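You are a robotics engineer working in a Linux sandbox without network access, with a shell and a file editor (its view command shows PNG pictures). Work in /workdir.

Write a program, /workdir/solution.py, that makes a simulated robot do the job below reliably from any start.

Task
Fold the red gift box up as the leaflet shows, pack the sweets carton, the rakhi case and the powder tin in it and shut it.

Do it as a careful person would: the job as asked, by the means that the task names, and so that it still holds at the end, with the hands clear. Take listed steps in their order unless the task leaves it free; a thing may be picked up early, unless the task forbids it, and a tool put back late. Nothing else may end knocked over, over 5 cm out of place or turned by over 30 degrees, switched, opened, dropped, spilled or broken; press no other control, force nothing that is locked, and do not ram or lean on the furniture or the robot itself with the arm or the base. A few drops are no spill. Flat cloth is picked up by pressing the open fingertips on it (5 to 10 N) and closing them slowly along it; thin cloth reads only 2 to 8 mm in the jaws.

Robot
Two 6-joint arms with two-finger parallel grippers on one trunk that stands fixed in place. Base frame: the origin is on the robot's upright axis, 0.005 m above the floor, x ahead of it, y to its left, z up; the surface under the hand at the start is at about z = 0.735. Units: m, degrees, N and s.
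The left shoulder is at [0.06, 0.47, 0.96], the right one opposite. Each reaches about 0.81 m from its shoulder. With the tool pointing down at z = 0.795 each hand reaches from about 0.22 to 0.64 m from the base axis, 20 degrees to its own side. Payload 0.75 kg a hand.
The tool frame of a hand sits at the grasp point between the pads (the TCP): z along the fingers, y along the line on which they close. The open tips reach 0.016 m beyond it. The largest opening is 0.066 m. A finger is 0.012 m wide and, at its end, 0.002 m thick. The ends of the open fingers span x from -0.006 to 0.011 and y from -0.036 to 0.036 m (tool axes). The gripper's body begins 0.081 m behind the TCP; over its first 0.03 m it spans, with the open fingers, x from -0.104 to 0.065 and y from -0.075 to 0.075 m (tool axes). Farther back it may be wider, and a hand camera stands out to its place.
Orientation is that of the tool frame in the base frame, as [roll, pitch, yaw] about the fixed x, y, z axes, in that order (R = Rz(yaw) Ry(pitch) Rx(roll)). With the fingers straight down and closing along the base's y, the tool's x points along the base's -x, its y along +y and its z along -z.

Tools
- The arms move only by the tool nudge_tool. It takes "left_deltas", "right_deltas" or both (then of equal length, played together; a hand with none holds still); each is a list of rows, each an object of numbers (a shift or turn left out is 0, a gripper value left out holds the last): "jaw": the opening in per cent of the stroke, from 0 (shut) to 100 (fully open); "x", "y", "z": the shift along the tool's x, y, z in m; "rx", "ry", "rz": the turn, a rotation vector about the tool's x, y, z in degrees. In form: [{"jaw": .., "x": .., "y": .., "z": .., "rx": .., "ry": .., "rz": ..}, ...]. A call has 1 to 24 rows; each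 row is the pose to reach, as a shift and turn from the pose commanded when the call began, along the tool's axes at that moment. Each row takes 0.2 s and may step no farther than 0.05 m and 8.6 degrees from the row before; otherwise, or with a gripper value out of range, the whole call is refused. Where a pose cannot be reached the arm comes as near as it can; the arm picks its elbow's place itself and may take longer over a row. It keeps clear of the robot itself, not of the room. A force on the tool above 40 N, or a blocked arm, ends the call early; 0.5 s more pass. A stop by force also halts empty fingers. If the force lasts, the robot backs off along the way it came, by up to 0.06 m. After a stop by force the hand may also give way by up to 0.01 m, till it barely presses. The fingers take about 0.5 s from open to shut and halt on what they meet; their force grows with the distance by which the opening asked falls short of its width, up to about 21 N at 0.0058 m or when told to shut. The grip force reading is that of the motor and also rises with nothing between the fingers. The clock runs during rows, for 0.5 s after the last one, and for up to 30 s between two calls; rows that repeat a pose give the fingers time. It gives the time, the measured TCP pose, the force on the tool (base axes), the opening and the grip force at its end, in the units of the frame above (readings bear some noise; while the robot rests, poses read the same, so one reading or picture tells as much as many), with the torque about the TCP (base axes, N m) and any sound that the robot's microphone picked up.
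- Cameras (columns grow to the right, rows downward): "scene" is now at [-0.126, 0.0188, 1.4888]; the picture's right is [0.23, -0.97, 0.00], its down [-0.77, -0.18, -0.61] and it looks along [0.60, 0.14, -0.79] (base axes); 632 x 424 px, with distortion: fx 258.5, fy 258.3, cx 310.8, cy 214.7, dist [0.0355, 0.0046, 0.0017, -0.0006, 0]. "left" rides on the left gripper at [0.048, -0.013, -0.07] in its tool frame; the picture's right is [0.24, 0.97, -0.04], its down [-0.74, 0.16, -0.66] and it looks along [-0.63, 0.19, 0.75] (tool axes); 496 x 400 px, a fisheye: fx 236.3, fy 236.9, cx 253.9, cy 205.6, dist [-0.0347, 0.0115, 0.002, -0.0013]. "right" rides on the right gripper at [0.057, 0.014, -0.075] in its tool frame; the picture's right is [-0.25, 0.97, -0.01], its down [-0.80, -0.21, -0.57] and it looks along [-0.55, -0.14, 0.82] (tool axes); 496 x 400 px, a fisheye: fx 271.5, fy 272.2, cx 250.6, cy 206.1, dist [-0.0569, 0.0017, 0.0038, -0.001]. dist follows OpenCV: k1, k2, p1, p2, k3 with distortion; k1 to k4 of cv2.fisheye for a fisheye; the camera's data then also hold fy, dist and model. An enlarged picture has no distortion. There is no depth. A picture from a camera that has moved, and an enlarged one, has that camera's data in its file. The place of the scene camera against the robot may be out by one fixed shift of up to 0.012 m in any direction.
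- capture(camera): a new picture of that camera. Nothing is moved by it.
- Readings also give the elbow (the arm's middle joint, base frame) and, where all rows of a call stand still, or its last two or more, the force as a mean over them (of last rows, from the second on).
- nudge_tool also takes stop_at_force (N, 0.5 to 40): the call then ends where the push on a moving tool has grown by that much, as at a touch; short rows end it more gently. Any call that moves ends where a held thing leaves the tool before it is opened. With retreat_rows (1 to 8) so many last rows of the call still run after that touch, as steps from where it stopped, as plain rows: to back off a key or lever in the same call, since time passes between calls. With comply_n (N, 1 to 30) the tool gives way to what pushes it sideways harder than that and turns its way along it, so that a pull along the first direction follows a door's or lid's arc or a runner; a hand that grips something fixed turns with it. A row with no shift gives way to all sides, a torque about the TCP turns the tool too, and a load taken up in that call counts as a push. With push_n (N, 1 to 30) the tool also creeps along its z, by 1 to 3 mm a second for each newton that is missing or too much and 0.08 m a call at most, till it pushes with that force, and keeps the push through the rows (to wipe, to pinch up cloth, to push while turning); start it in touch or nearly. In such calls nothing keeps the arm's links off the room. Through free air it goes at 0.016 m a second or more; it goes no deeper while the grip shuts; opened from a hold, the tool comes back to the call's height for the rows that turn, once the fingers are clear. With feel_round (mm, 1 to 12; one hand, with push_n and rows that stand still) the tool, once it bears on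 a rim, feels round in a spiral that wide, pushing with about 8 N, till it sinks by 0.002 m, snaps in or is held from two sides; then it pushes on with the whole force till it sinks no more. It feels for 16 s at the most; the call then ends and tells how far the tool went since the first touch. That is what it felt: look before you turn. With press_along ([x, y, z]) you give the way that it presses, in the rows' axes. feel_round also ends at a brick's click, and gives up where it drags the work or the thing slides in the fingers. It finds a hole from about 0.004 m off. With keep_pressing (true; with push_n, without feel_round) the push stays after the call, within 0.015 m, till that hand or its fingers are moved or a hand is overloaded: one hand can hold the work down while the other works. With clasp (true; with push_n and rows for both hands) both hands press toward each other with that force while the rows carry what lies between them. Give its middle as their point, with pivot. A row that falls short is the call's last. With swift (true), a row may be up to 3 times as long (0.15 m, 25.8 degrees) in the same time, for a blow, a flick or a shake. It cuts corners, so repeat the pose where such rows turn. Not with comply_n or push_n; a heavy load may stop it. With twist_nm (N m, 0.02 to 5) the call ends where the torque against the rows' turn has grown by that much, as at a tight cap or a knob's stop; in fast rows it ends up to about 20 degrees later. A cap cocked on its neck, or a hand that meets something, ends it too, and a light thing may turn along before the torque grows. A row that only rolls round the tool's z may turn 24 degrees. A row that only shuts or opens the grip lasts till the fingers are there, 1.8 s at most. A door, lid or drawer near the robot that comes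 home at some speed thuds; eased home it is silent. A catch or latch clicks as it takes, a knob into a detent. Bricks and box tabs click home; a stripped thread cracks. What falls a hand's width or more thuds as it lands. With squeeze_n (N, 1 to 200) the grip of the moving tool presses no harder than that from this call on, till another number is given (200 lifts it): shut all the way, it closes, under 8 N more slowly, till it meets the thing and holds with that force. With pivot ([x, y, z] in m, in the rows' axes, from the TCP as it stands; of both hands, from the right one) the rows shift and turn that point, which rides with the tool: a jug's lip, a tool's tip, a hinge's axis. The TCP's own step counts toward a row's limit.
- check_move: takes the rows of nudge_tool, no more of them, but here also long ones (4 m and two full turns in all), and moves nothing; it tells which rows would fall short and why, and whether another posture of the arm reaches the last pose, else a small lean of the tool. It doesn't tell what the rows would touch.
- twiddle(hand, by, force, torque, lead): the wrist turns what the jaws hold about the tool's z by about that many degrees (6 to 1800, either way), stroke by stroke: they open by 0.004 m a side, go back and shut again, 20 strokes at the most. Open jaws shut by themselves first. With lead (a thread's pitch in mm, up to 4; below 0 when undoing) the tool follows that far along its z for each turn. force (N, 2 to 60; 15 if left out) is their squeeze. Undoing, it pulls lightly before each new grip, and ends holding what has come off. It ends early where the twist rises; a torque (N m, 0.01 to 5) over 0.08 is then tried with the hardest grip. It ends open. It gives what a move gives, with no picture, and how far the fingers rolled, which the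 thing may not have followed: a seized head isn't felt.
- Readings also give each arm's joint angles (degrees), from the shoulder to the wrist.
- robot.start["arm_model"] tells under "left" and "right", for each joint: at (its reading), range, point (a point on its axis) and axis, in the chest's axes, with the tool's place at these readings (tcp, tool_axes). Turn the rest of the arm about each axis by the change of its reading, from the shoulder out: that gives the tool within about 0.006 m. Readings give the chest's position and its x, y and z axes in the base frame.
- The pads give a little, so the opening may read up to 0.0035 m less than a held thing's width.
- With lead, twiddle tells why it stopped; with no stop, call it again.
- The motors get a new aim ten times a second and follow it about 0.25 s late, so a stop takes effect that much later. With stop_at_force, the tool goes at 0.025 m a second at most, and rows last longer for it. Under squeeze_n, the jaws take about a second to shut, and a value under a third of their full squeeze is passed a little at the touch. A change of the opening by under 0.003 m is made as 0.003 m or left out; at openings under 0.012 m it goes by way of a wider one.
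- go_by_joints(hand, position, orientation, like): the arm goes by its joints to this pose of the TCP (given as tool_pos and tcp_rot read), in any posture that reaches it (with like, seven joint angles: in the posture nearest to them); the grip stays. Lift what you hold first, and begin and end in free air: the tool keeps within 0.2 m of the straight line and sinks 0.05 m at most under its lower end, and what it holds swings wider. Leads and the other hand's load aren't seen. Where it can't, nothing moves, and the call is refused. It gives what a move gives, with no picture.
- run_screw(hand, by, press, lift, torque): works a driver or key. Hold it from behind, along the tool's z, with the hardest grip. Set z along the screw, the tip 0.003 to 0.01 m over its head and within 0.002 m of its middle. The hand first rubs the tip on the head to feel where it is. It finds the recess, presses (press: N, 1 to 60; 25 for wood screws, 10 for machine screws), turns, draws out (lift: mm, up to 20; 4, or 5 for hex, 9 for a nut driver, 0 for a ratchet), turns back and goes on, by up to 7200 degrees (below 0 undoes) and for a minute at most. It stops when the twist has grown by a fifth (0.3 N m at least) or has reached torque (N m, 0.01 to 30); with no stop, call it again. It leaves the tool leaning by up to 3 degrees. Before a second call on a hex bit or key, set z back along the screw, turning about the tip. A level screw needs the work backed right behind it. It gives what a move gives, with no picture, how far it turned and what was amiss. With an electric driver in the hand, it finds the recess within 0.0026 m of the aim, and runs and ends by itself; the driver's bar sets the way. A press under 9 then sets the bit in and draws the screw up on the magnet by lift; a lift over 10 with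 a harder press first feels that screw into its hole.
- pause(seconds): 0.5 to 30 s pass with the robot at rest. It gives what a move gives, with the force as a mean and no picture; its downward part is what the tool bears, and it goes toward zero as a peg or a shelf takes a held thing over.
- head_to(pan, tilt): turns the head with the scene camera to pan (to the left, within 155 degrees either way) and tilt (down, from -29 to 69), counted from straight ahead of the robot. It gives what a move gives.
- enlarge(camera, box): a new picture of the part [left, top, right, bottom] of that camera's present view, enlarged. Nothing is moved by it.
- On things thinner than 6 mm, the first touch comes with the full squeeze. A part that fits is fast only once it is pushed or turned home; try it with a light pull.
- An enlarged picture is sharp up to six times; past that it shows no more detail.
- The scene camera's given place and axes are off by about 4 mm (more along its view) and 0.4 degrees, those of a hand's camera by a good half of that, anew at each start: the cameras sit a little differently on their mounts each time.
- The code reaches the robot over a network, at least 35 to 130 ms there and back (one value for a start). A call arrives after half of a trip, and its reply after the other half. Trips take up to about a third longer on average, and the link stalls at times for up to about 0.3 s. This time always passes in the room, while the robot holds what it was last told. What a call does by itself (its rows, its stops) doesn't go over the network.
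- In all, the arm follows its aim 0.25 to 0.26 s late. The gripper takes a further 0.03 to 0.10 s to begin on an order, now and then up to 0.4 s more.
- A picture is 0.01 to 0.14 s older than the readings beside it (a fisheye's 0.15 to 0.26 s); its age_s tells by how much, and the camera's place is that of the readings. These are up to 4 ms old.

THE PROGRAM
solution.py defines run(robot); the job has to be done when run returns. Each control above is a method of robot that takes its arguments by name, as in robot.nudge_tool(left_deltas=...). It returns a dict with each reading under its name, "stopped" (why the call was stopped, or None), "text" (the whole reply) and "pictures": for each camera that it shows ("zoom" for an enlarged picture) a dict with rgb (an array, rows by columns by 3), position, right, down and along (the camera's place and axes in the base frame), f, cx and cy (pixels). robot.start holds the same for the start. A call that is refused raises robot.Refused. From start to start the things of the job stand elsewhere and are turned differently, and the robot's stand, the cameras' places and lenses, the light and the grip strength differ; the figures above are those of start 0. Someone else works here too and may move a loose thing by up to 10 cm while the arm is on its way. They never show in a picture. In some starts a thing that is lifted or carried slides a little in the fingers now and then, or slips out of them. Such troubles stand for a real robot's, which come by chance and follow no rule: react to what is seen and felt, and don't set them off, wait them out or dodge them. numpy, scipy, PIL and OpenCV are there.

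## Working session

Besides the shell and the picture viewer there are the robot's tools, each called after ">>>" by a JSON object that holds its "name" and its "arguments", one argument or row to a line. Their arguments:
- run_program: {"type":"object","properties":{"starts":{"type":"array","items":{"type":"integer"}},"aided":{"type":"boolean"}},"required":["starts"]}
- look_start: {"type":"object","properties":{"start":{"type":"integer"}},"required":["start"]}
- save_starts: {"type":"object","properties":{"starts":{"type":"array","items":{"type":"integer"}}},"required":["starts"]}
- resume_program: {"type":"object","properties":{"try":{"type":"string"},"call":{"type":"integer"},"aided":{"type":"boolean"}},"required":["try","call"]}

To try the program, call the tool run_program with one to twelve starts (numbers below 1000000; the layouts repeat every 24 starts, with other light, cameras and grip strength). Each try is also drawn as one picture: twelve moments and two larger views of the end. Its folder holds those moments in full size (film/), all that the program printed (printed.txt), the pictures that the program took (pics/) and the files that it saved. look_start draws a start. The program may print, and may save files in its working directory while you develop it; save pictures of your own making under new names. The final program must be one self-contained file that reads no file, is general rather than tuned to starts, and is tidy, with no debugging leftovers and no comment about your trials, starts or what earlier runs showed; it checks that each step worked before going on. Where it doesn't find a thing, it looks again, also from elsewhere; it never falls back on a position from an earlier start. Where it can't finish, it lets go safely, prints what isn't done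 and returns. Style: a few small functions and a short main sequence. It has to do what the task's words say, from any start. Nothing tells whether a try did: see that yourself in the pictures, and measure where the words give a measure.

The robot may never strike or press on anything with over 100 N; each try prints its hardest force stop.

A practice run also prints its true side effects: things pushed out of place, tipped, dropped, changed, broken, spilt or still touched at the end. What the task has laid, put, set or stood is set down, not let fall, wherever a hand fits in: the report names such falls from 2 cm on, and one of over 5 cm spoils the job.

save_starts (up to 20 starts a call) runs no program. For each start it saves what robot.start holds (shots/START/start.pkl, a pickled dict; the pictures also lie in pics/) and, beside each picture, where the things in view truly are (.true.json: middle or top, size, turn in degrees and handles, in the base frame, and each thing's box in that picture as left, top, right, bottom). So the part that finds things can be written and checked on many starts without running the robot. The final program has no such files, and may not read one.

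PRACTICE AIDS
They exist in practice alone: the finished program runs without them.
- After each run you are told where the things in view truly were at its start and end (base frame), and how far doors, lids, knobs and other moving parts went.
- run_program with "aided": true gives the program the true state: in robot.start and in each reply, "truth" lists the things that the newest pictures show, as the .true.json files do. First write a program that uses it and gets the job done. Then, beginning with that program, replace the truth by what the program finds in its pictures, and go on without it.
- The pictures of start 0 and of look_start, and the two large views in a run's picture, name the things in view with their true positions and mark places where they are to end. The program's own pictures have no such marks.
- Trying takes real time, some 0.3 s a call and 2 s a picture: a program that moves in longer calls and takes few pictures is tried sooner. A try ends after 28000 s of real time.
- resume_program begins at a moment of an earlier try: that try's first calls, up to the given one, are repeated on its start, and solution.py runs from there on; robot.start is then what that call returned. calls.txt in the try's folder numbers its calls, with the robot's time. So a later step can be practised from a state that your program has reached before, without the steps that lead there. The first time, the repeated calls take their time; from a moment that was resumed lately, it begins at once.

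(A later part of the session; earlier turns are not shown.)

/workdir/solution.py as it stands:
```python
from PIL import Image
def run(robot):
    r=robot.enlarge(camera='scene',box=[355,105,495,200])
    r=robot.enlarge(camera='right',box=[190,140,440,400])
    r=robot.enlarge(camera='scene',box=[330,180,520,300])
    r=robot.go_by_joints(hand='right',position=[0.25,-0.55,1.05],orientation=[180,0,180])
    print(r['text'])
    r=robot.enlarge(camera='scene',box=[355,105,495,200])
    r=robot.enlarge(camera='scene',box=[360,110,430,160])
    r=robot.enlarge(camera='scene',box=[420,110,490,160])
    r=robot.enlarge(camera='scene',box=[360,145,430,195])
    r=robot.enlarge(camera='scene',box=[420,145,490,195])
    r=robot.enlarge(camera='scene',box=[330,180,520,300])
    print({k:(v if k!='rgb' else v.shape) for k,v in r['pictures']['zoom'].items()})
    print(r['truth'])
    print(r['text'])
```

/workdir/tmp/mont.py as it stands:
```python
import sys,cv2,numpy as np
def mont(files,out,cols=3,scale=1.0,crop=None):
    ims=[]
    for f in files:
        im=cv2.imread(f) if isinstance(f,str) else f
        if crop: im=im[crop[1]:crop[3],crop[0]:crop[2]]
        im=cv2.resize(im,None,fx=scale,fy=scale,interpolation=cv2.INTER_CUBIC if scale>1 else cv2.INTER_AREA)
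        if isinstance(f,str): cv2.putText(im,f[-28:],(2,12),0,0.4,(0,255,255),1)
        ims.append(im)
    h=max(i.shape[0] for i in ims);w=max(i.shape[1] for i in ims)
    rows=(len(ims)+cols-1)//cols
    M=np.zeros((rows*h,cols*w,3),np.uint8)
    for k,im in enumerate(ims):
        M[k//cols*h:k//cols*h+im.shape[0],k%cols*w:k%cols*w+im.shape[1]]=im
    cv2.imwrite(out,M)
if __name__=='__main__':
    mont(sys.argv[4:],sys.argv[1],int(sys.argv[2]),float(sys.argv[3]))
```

View /workdir/runs/002_start0/film.png

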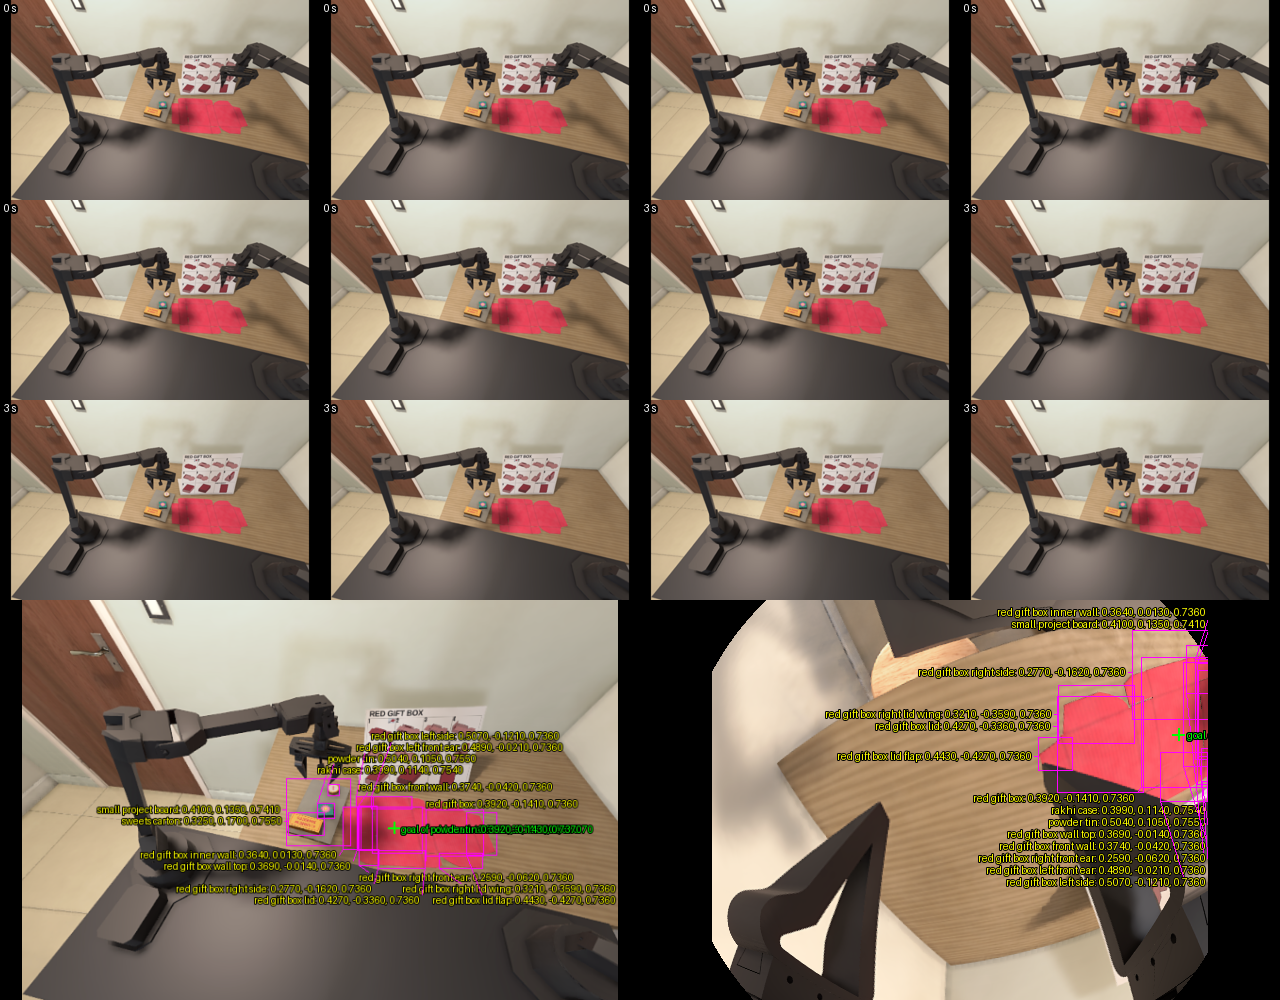

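```bash
cd /workdir; python3 tmp/mont.py tmp/m.png 2 1.5 runs/002_start0/pics/00{6,7,8,9}_zoom.png;  python3 tmp/mont.py tmp/m2.png 1 2.5 runs/002_start0/pics/010_zoom.png
```

```text
(no output)
```

View /workdir/tmp/m.png

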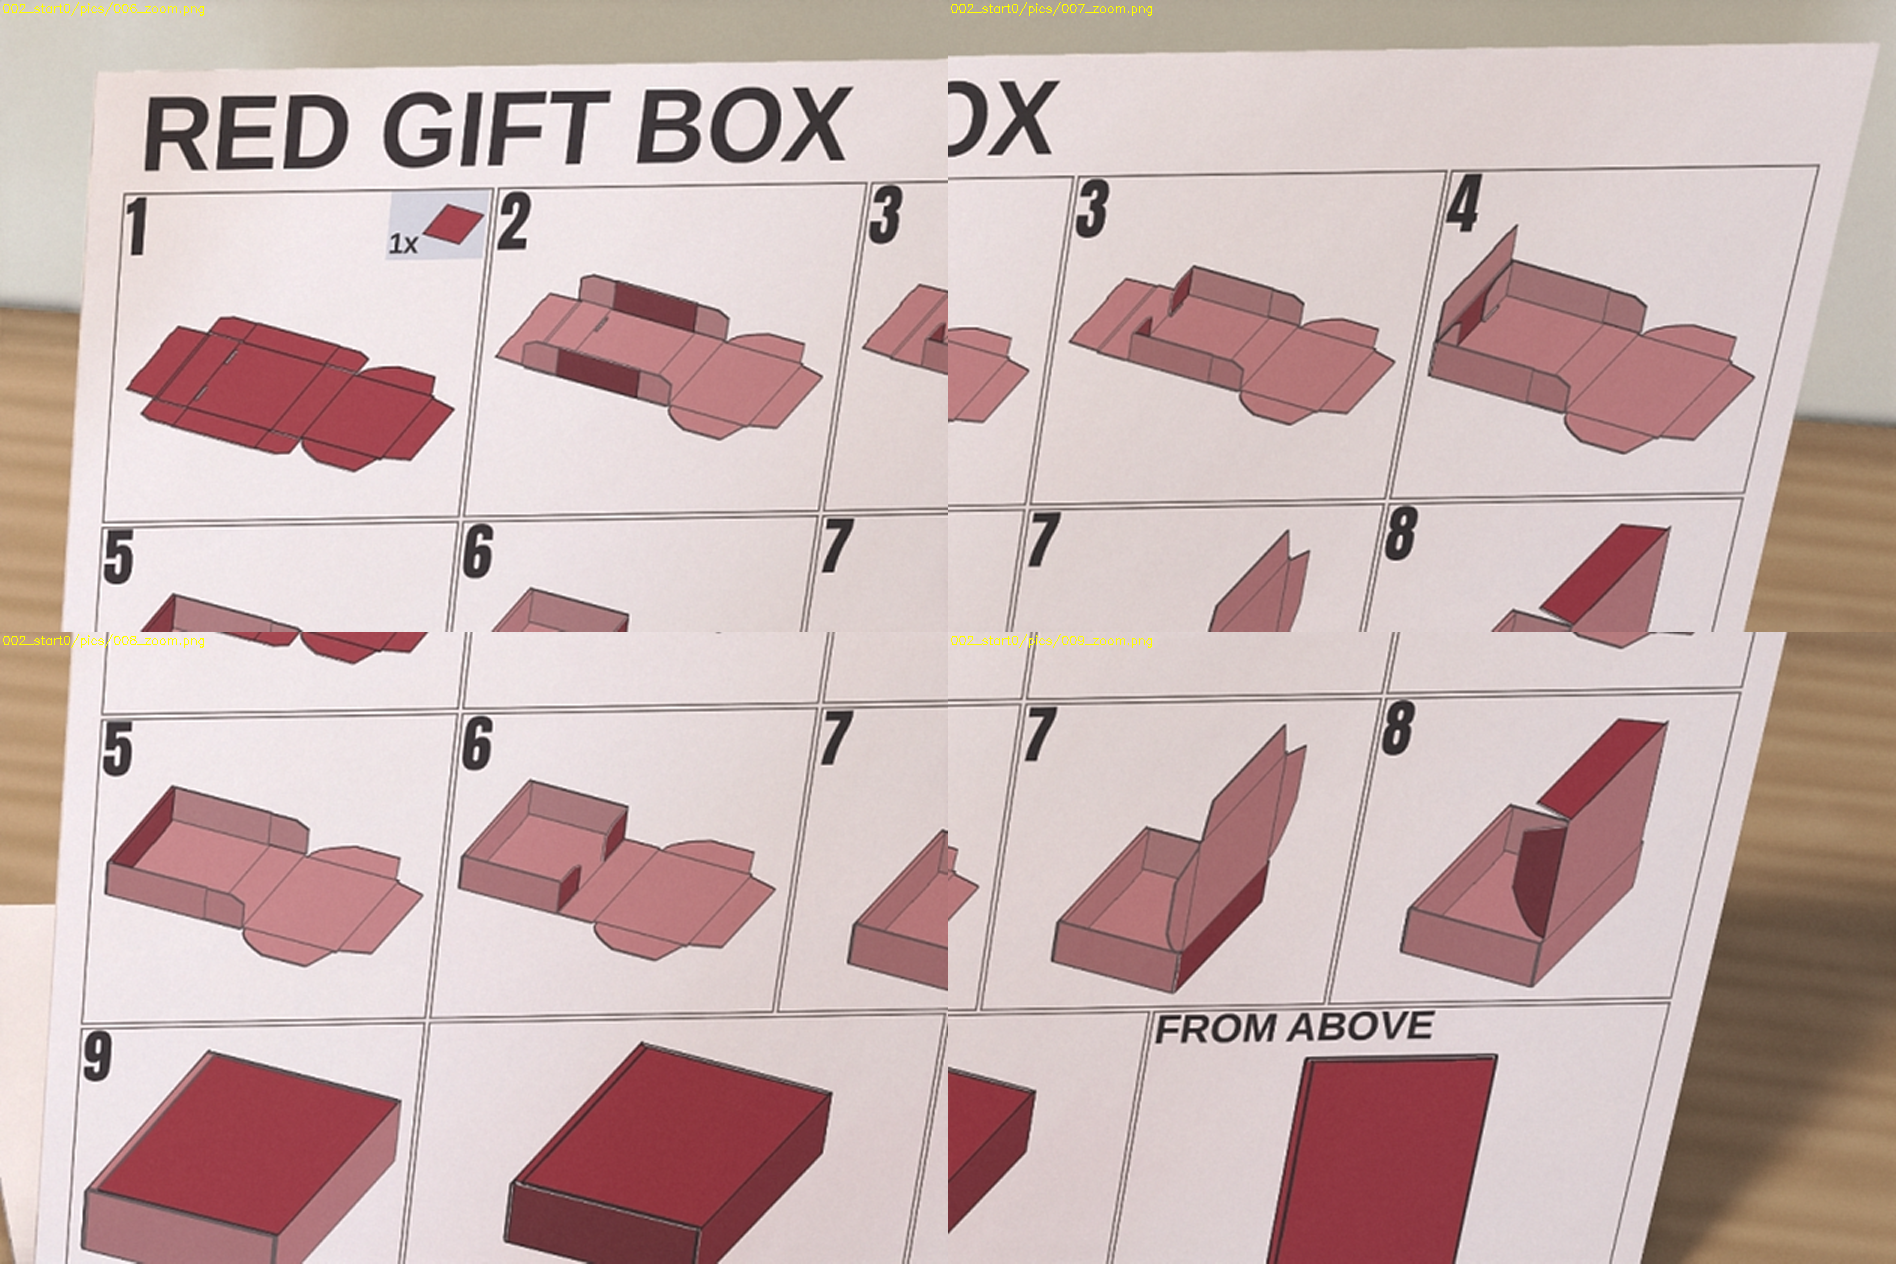

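View /workdir/tmp/m2.png

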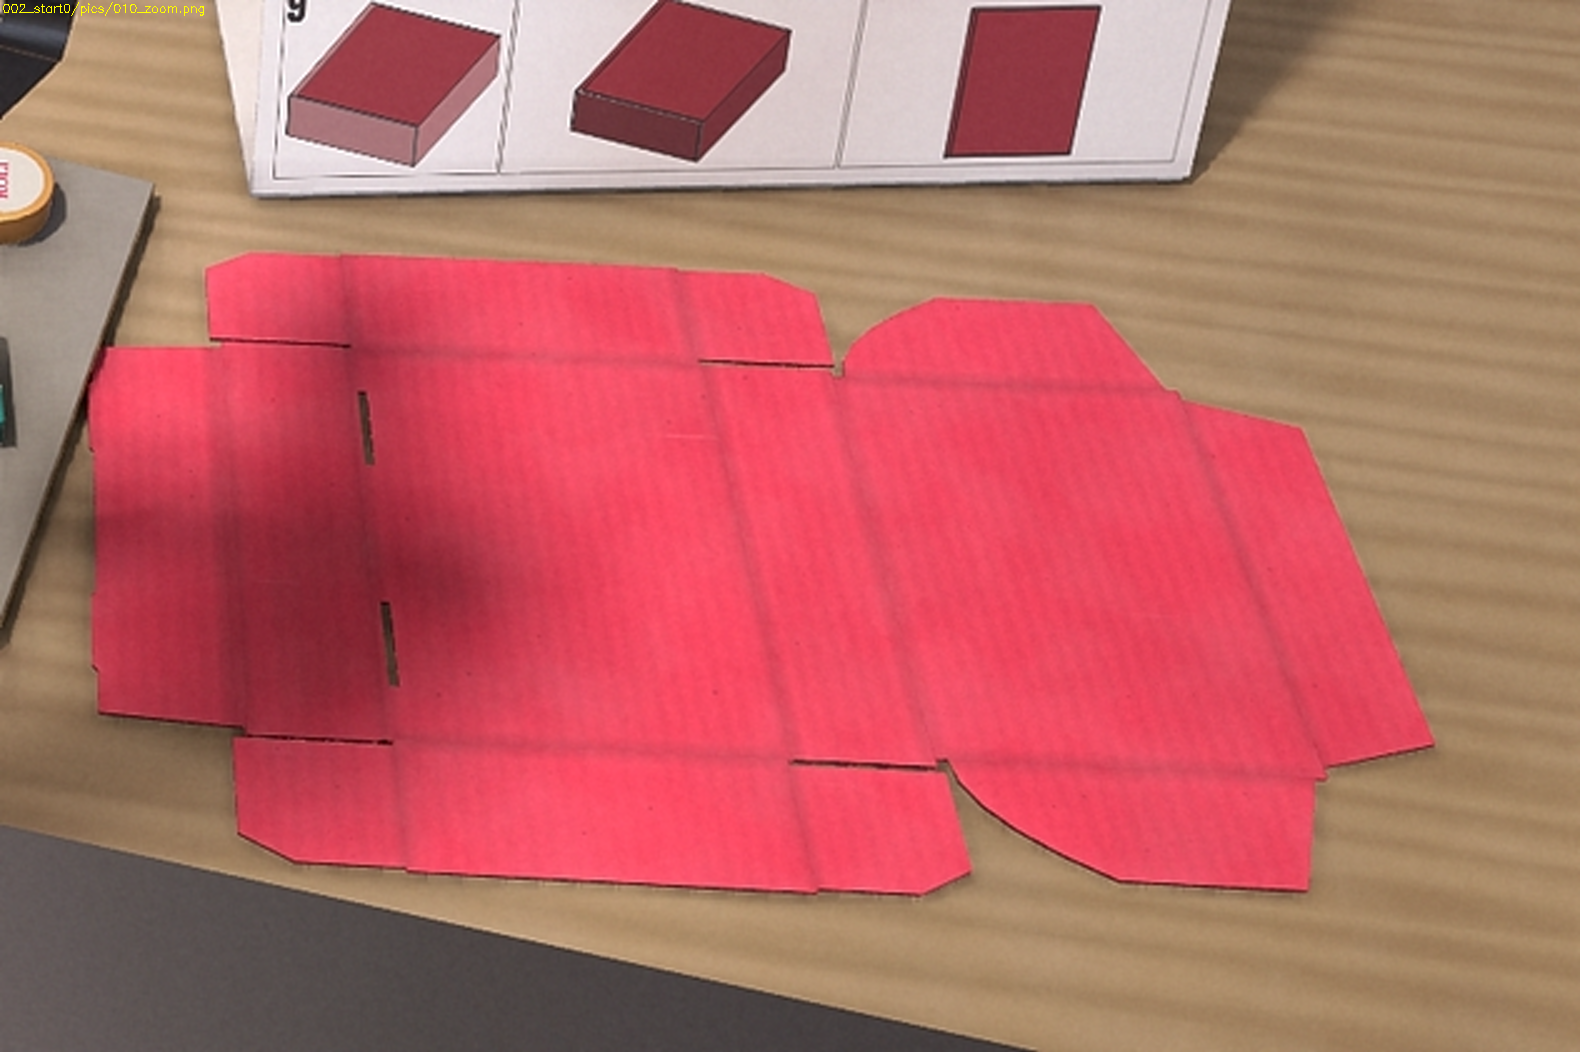

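```bash
cd /workdir; cat > tmp/geo.py <<'E'
import json,numpy as np,collections,glob,cv2
D=collections.defaultdict(list)
for i in range(12):
    things={}
    for c in ['scene','left','right']:
        for th in json.load(open('shots/%d/pics/000_%s.true.json'%(i,c)))['things']: things[th['name']]=th
    b=things['red gift box']; c=np.array(b['centre'][:2])
    pts=[np.array(things[n][k][:2]) for n in things if n.replace('red gift box ','') in('lid','lid flap','inner wall','wall top','front wall','back wall') for k in('centre','pivot')]
    pts=np.array(pts+[c]); u,s,vt=np.linalg.svd(pts-pts.mean(0)); Y=vt[0]*np.sign(vt[0][1]); X=np.array([Y[1],-Y[0]])
    print(i,c,np.degrees(np.arctan2(X[1],X[0])).round(2),[n for n in things if 'red gift' not in n])
    for n,th in things.items():
        if 'pivot' in th:
            for k in('centre','pivot'):
                p=np.array(th[k][:2])-c; D[n[13:],k].append([p@X,p@Y])
            if 'handles' in th:
                p=np.array(th['handles'][0][:2])-c; D[n[13:],'h'].append([p@X,p@Y])
for k in sorted(D): print(k,len(D[k]),(np.mean(D[k],0)*1000).round(1),(np.std(D[k],0)*1000).round(1))
cam=json.load(open('runs/002_start0/pics/010_zoom.json'));im=cv2.imread('runs/002_start0/pics/010_zoom.png')
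a=np.radians(10.2);X=np.array([np.cos(a),np.sin(a),0]);Y=np.array([-X[1],X[0],0]);o=np.array([.392,-.141,.737])
s=3
ys=np.arange(200*s,-330*s,-1)/s/1000;xs=np.arange(165*s,-165*s,-1)/s/1000
P=o+xs[:,None,None]*X+ys[None,:,None]*Y-np.array(cam['position'])
u=cam['f']*(P@cam['right'])/(P@cam['along'])+cam['cx'];v=cam['f']*(P@cam['down'])/(P@cam['along'])+cam['cy']
R=cv2.remap(im,u.astype('f4'),v.astype('f4'),cv2.INTER_CUBIC)
for y in range(200,-330,-20): cv2.line(R,((200-y)*s,0),((200-y)*s,10),(0,0,0));cv2.putText(R,str(y),((200-y)*s-10,22),0,.4,(0,0,0))
for x in range(160,-165,-20): cv2.line(R,(0,(165-x)*s),(10,(165-x)*s),(0,0,0));cv2.putText(R,str(x),(12,(165-x)*s+4),0,.4,(0,0,0))
cv2.imwrite('tmp/m.png',R)
E
python3 tmp/geo.py; python3 -c "
import pickle,numpy as np
from scipy.spatial.transform import Rotation as Ro
np.set_printoptions(precision=3,suppress=True,linewidth=200)
for i in range(12):
    s=pickle.load(open('shots/%d/start.pkl'%i,'rb'))
    p=s['pictures']['scene'];print(i,'scene',p['position'],p['f'],p['rgb'].shape,s['head pan, tilt'],s['chest position'],s['left_tool_pos'],s['right_tool_pos'])
    for h in('left','right'):
        p=s['pictures'][h];R=Ro.from_euler('xyz',s[h+'_tcp_rot'],degrees=True).as_matrix()
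        print('   ',h,R.T@(p['position']-s[h+'_tool_pos']),R.T@p['along'],p['f'],p['model'],p['rgb'].shape)
"
```

```text
0 [ 0.392 -0.141] 10.16 ['sweets carton', 'rakhi case', 'powder tin', 'small project board']
1 [ 0.356 -0.074] -30.36 ['sweets carton', 'rakhi case', 'powder tin', 'small project board']
2 [ 0.39  -0.144] -20.89 ['sweets carton', 'rakhi case', 'powder tin', 'small project board']
3 [ 0.373 -0.228] 12.77 ['sweets carton', 'rakhi case', 'powder tin', 'small project board']
4 [ 0.362 -0.17 ] 3.58 ['sweets carton', 'rakhi case', 'powder tin', 'small project board']
5 [ 0.456 -0.101] 20.2 ['sweets carton', 'rakhi case', 'powder tin', 'small project board']
6 [ 0.384 -0.212] -41.7 ['sweets carton', 'rakhi case', 'powder tin', 'small project board']
7 [ 0.375 -0.298] 15.28 ['sweets carton', 'rakhi case', 'powder tin']
8 [ 0.395 -0.198] -14.56 ['sweets carton', 'rakhi case', 'powder tin', 'small project board']
9 [ 0.404 -0.358] -12.54 ['sweets carton', 'rakhi case', 'powder tin', 'small project board']
10 [ 0.421 -0.148] -10.83 ['sweets carton', 'rakhi case', 'powder tin', 'small project board']
11 [ 0.451 -0.262] -6.64 ['sweets carton', 'rakhi case', 'powder tin', 'small project board']
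('back wall', 'centre') 12 [-1.000e-01 -1.007e+02] [0.4 0.4]
('back wall', 'pivot') 12 [ -0.1 -74.6] [0.4 0.4]
('front wall', 'centre') 12 [ -0.2 100.8] [0.3 0.3]
('front wall', 'pivot') 12 [-0.2 74.4] [0.4 0.3]
('inner wall', 'centre') 11 [ -0.2 156.9] [0.4 0.4]
('inner wall', 'h') 11 [ -0.  174.8] [0.4 0.3]
('inner wall', 'pivot') 11 [  0.  131.4] [0.4 0.4]
('left back ear', 'centre') 8 [ 116.8 -100. ] [0.3 0.3]
('left back ear', 'h') 8 [ 106.1 -121.3] [0.3 0.3]
('left back ear', 'pivot') 8 [117.3 -72.4] [0.3 0.3]
('left front ear', 'centre') 10 [116.8 101.6] [0.5 0.4]
('left front ear', 'h') 10 [106.2 124.1] [0.4 0.4]
('left front ear', 'pivot') 10 [117.6  72.2] [0.4 0.3]
('left lid wing', 'centre') 2 [ 107.2 -201.8] [0.1 0.3]
('left lid wing', 'h') 2 [ 124.2 -213.7] [0.  0.6]
('left lid wing', 'pivot') 2 [  87.2 -198.2] [0.2 0.4]
('left side', 'centre') 12 [1.17e+02 1.00e-01] [0.3 0.3]
('left side', 'pivot') 12 [91.   0.1] [0.4 0.4]
('lid', 'centre') 4 [  -0.2 -197.8] [0.3 0.2]
('lid', 'pivot') 4 [  -0.6 -126.5] [0.2 0.3]
('right back ear', 'centre') 12 [-116.7  -99.9] [0.4 0.4]
('right back ear', 'h') 12 [-112.6 -121.3] [0.4 0.5]
('right back ear', 'pivot') 12 [-117.6  -72.4] [0.4 0.4]
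('right front ear', 'centre') 10 [-116.9  101.4] [0.5 0.5]
('right front ear', 'h') 10 [-112.6  124. ] [0.4 0.4]
('right front ear', 'pivot') 10 [-117.6   72. ] [0.4 0.4]
('right lid wing', 'centre') 4 [-107.7 -201.4] [0.8 0.3]
('right lid wing', 'h') 4 [-124.7 -213.9] [0.7 0.1]
('right lid wing', 'pivot') 4 [ -87.5 -197.7] [0.4 0.3]
('right side', 'centre') 12 [-1.172e+02 -1.000e-01] [0.4 0.4]
('right side', 'pivot') 12 [-91.1  -0. ] [0.3 0.4]
('wall top', 'centre') 12 [  0.  129.1] [0.3 0.5]
('wall top', 'pivot') 12 [ -0.3 126.5] [0.4 0.3]
0 scene [-0.126  0.019  1.489] 258.5 (424, 632, 3) [13.1, 52.2] [0.0002, -0.0001, 0.96] [0.3307, 0.1234, 1.0004] [0.4092, -0.2314, 1.0189]
    left [ 0.048 -0.012 -0.071] [-0.631  0.19   0.752] 236.3 fisheye (400, 496, 3)
    right [ 0.057  0.014 -0.074] [-0.551 -0.137  0.823] 271.5 fisheye (400, 496, 3)
1 scene [-0.137 -0.005  1.475] 288.4 (424, 632, 3) [-4.4, 62.3] [0.0002, 0.0002, 0.9601] [0.3853, 0.3627, 1.0352] [0.2883, 0.0012, 1.001]
    left [ 0.054 -0.013 -0.074] [-0.582  0.214  0.784] 238.5 fisheye (400, 496, 3)
    right [ 0.051  0.018 -0.07 ] [-0.564 -0.135  0.814] 236.1 fisheye (400, 496, 3)
2 scene [-0.124 -0.016  1.49 ] 255.5 (424, 632, 3) [-11.0, 51.1] [-0.0, -0.0, 0.96] [0.3817, 0.2355, 1.038] [0.3406, -0.0888, 1.035]
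    left [ 0.053 -0.009 -0.071] [-0.607  0.202  0.769] 258.4 fisheye (400, 496, 3)
    right [ 0.046  0.011 -0.069] [-0.562 -0.156  0.812] 248.6 fisheye (400, 496, 3)
3 scene [-0.142 -0.018  1.473] 260.1 (424, 632, 3) [-15.2, 64.4] [0.0001, 0.0001, 0.96] [0.3389, 0.0963, 0.9895] [0.3122, -0.1646, 1.0556]
    left [ 0.046 -0.017 -0.072] [-0.535  0.178  0.826] 226.6 fisheye (400, 496, 3)
    right [ 0.056  0.009 -0.072] [-0.586 -0.198  0.786] 254.4 fisheye (400, 496, 3)
4 scene [-0.126 -0.036  1.496] 263.4 (424, 632, 3) [-24.1, 47.3] [-0.0, -0.0001, 0.9599] [0.3606, 0.2098, 0.9762] [0.3224, -0.1429, 1.0398]
    left [ 0.052 -0.016 -0.07 ] [-0.618  0.153  0.771] 239.8 fisheye (400, 496, 3)
    right [ 0.048  0.01  -0.069] [-0.521 -0.112  0.846] 248.6 fisheye (400, 496, 3)
5 scene [-0.13   0.029  1.488] 315.7 (424, 632, 3) [20.3, 52.6] [0.0, 0.0, 0.96] [0.3972, 0.2731, 1.0009] [0.3486, -0.0467, 0.9817]
    left [ 0.051 -0.013 -0.07 ] [-0.579  0.108  0.808] 246.6 fisheye (400, 496, 3)
    right [ 0.047  0.012 -0.068] [-0.573 -0.118  0.811] 245.1 fisheye (400, 496, 3)
6 scene [-0.128 -0.037  1.494] 244.0 (424, 632, 3) [-25.2, 48.7] [0.0001, 0.0002, 0.9599] [0.3322, 0.1205, 1.0208] [0.3208, -0.146, 1.0148]
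    left [ 0.051 -0.013 -0.07 ] [-0.534  0.161  0.83 ] 253.7 fisheye (400, 496, 3)
    right [ 0.05   0.019 -0.068] [-0.53  -0.076  0.844] 259.1 fisheye (400, 496, 3)
7 scene [-0.116 -0.011  1.501] 262.9 (424, 632, 3) [-7.2, 44.3] [-0.0001, 0.0, 0.9602] [0.3889, 0.6172, 0.932] [0.3311, -0.3062, 1.0597]
    left [ 0.046 -0.007 -0.07 ] [-0.527  0.189  0.829] 249.3 fisheye (400, 496, 3)
    right [ 0.049  0.008 -0.068] [-0.554 -0.145  0.82 ] 246.1 fisheye (400, 496, 3)
8 scene [-0.136  0.001  1.476] 320.9 (424, 632, 3) [0.6, 61.3] [0.0, -0.0001, 0.9601] [0.3377, 0.1005, 0.9804] [0.3757, -0.1802, 1.0036]
    left [ 0.047 -0.007 -0.071] [-0.611  0.18   0.771] 259.2 fisheye (400, 496, 3)
    right [ 0.049  0.011 -0.074] [-0.505 -0.194  0.841] 242.5 fisheye (400, 496, 3)
9 scene [-0.133 -0.008  1.48 ] 315.6 (424, 632, 3) [-6.0, 58.7] [0.0, 0.0001, 0.9598] [0.351, 0.011, 0.9936] [0.4283, -0.4077, 1.0159]
    left [ 0.048 -0.014 -0.07 ] [-0.612  0.101  0.785] 252.7 fisheye (400, 496, 3)
    right [ 0.055  0.019 -0.074] [-0.566 -0.193  0.801] 259.6 fisheye (400, 496, 3)
10 scene [-0.135  0.008  1.477] 321.7 (424, 632, 3) [6.4, 60.8] [-0.0, -0.0, 0.96] [0.3764, 0.2533, 1.0407] [0.2819, -0.0596, 1.0701]
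    left [ 0.055 -0.011 -0.071] [-0.585  0.105  0.804] 249.2 fisheye (400, 496, 3)
    right [ 0.053  0.012 -0.072] [-0.611 -0.188  0.769] 262.8 fisheye (400, 496, 3)
11 scene [-0.133 -0.018  1.481] 249.0 (424, 632, 3) [-13.5, 58.1] [-0.0001, 0.0001, 0.9599] [0.3459, 0.0672, 1.0213] [0.3785, -0.2426, 0.9966]
    left [ 0.045 -0.017 -0.069] [-0.545  0.08   0.835] 255.4 fisheye (400, 496, 3)
    right [ 0.042  0.017 -0.068] [-0.585 -0.167  0.794] 263.1 fisheye (400, 496, 3)
```

View /workdir/tmp/m.png

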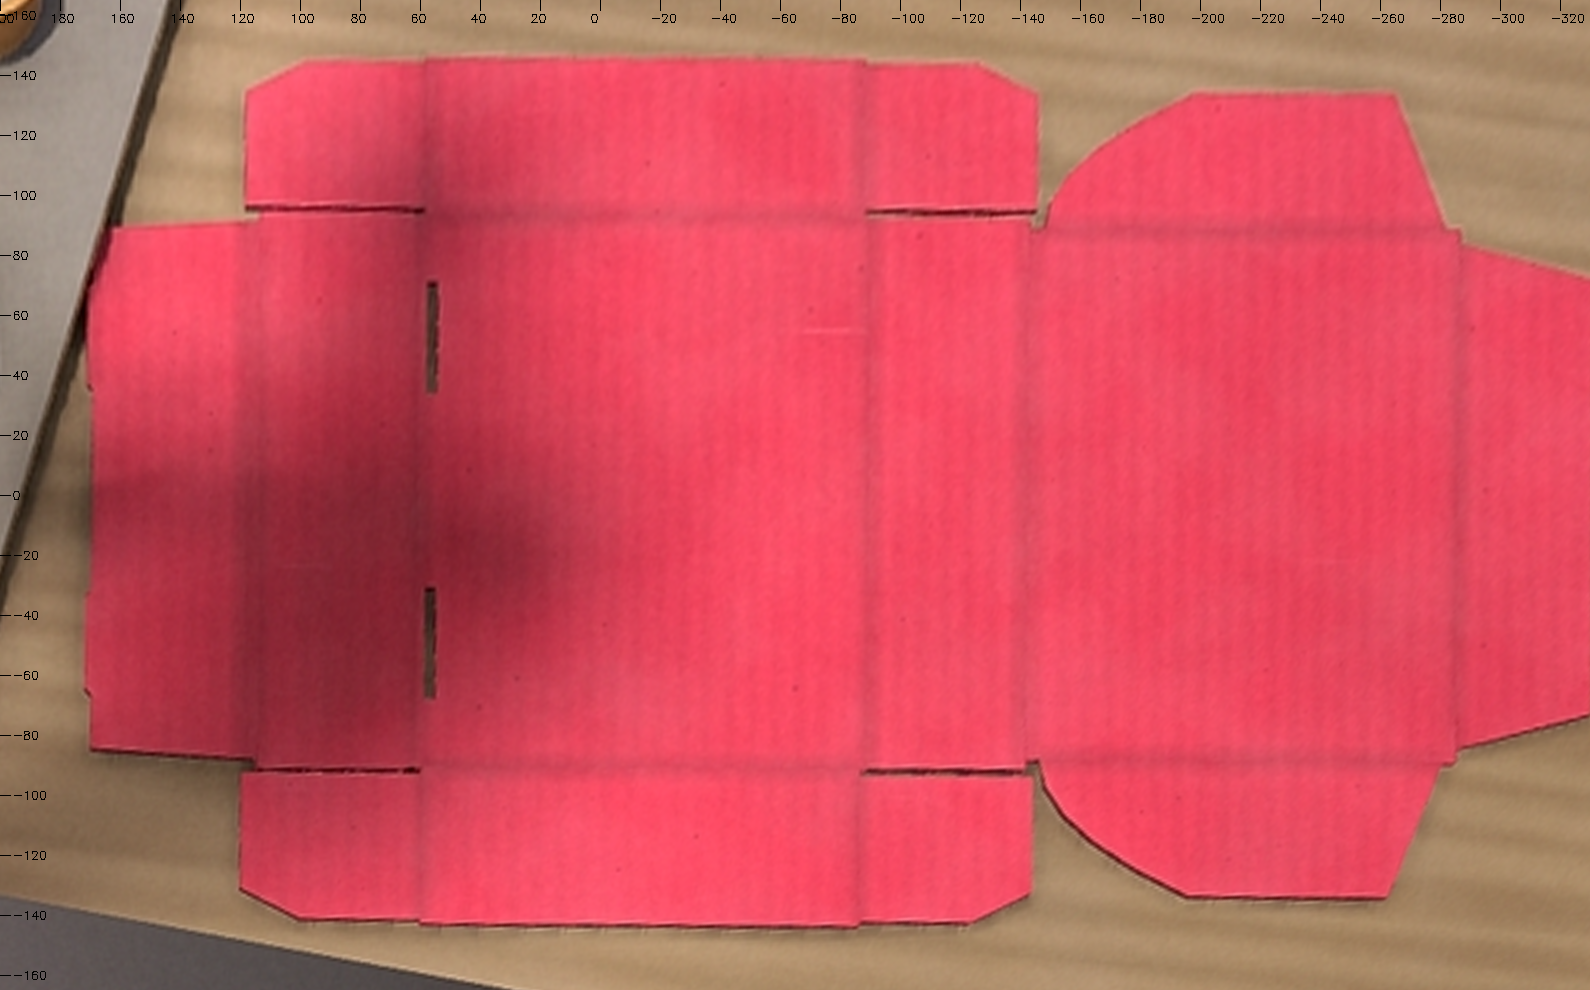

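```bash
cd /workdir
mkdir -p dev; cat > dev/lib0.py <<'E'
import numpy as np, pickle, cv2
from scipy.spatial.transform import Rotation as Ro
np.set_printoptions(precision=4,suppress=True,linewidth=200)
def pose(p,R):
    T=np.eye(4);T[:3,:3]=R;T[:3,3]=p;return T
def rv(v): return Ro.from_rotvec(np.radians(v)).as_matrix()
def tov(R): return np.degrees(Ro.from_matrix(R).as_rotvec())
DOWN=np.diag([-1.,1,-1])
inv=np.linalg.inv
def between(A,B,t):
    return pose(A[:3,3]+(B[:3,3]-A[:3,3])*t,A[:3,:3]@rv(t*tov(A[:3,:3].T@B[:3,:3])))
class Bot:
    def __init__(s,robot):
        s.r=robot;s.last=robot.start;s.cmd={h:s.read(h) for h in('left','right')};s.log=[]
    def read(s,h,r=None):
        r=r or s.last
        return pose(r[h+'_tool_pos'],Ro.from_euler('xyz',r[h+'_tcp_rot'],degrees=True).as_matrix())
    def joints(s,h,T):
        s.last=s.r.go_by_joints(hand=h,position=list(T[:3,3]),orientation=list(Ro.from_matrix(T[:3,:3]).as_euler('xyz',degrees=True)));s.cmd[h]=T.copy()
    def move(s,left=None,right=None,step=.03,turn=8,jaw=None,hold=0,**kw):
        paths={h:([p] if isinstance(p,np.ndarray) else list(p)) for h,p in(('left',left),('right',right)) if p is not None}
        rows={h:[] for h in paths};cur={h:s.cmd[h] for h in paths}
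        for k in range(max(map(len,paths.values()))):
            nx={h:p[min(k,len(p)-1)] for h,p in paths.items()}
            n=max(1,*[int(np.ceil(max(np.linalg.norm(nx[h][:3,3]-cur[h][:3,3])/step,np.linalg.norm(tov(cur[h][:3,:3].T@nx[h][:3,:3]))/turn))) for h in paths])
            for h in paths: rows[h]+=[between(cur[h],nx[h],(i+1)/n) for i in range(n)]
            cur=nx
        for h in rows: rows[h]+=[rows[h][-1]]*hold
        N=len(rows[h])
        for i in range(0,N,24):
            a={}
            for h in rows:
                a[h+'_deltas']=[]
                for T in rows[h][i:i+24]:
                    D=inv(s.cmd[h])@T
                    row=dict(zip(('x','y','z','rx','ry','rz'),map(float,[*D[:3,3],*tov(D[:3,:3])])))
                    j=jaw.get(h) if isinstance(jaw,dict) else jaw
                    if j is not None: row['jaw']=j
                    a[h+'_deltas'].append(row)
            s.last=s.r.nudge_tool(**a,**kw)
            for h in rows: s.cmd[h]=rows[h][i:i+24][-1]
            if s.last['stopped']:
                print('STOPPED',s.last['stopped'])
                for h in rows: s.cmd[h]=s.read(h)
                return False
        return True
    def snap(s,cam,box=None,tag=''):
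        r=s.r.enlarge(camera=cam,box=box) if box else s.r.capture(camera=cam)
        s.last=r;r['tag']=tag;r['cam']=cam;r['cmd']={h:T.copy() for h,T in s.cmd.items()};s.log.append(r);return r
    def save(s): pickle.dump([s.r.start]+s.log,open('log.pkl','wb'))
E
cat dev/lib0.py > solution.py; cat >> solution.py <<'E'
def run(robot):
    b=Bot(robot);rng=np.random.default_rng(0)
    c=np.array([t for t in robot.start['truth'] if t['name']=='red gift box'][0]['centre'])
    park={'left':pose([.3,.35,1.0],DOWN),'right':pose([.3,-.55,1.0],DOWN)}
    for h in park: b.joints(h,park[h])
    for h in('right','left'):
        sg=1 if h=='right' else -1
        b.joints(h,pose(c+[0,0,.15],rv([0,0,sg*40])@DOWN))
        for k in range(22):
            p=c+[rng.uniform(-.09,.09),rng.uniform(-.12,.08),rng.uniform(.06,.13)]
            tilt=rng.uniform(0,45);yaw=rng.uniform(-90,90);az=sg*45+rng.uniform(-50,50)
            R=rv([0,0,az])@rv([0,-tilt,0])@rv([0,0,yaw])@DOWN
            b.move(**{h:pose(p,R)},jaw=100 if k<14 else 0,hold=1)
            if k==0: print(b.last['text'],b.last['pictures'].keys())
            E=inv(b.cmd[h])@b.read(h)
            print(h,k,(b.read(h)[:3,3]-p)*1000,tov(E[:3,:3]),b.last[h+'_force'],b.last[h+'_joint angles'])
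            b.snap(h)
        b.move(**{h:pose(c+[0,0,.2],DOWN)});b.joints(h,park[h])
    b.save()
E
```

```text
(no output)
```

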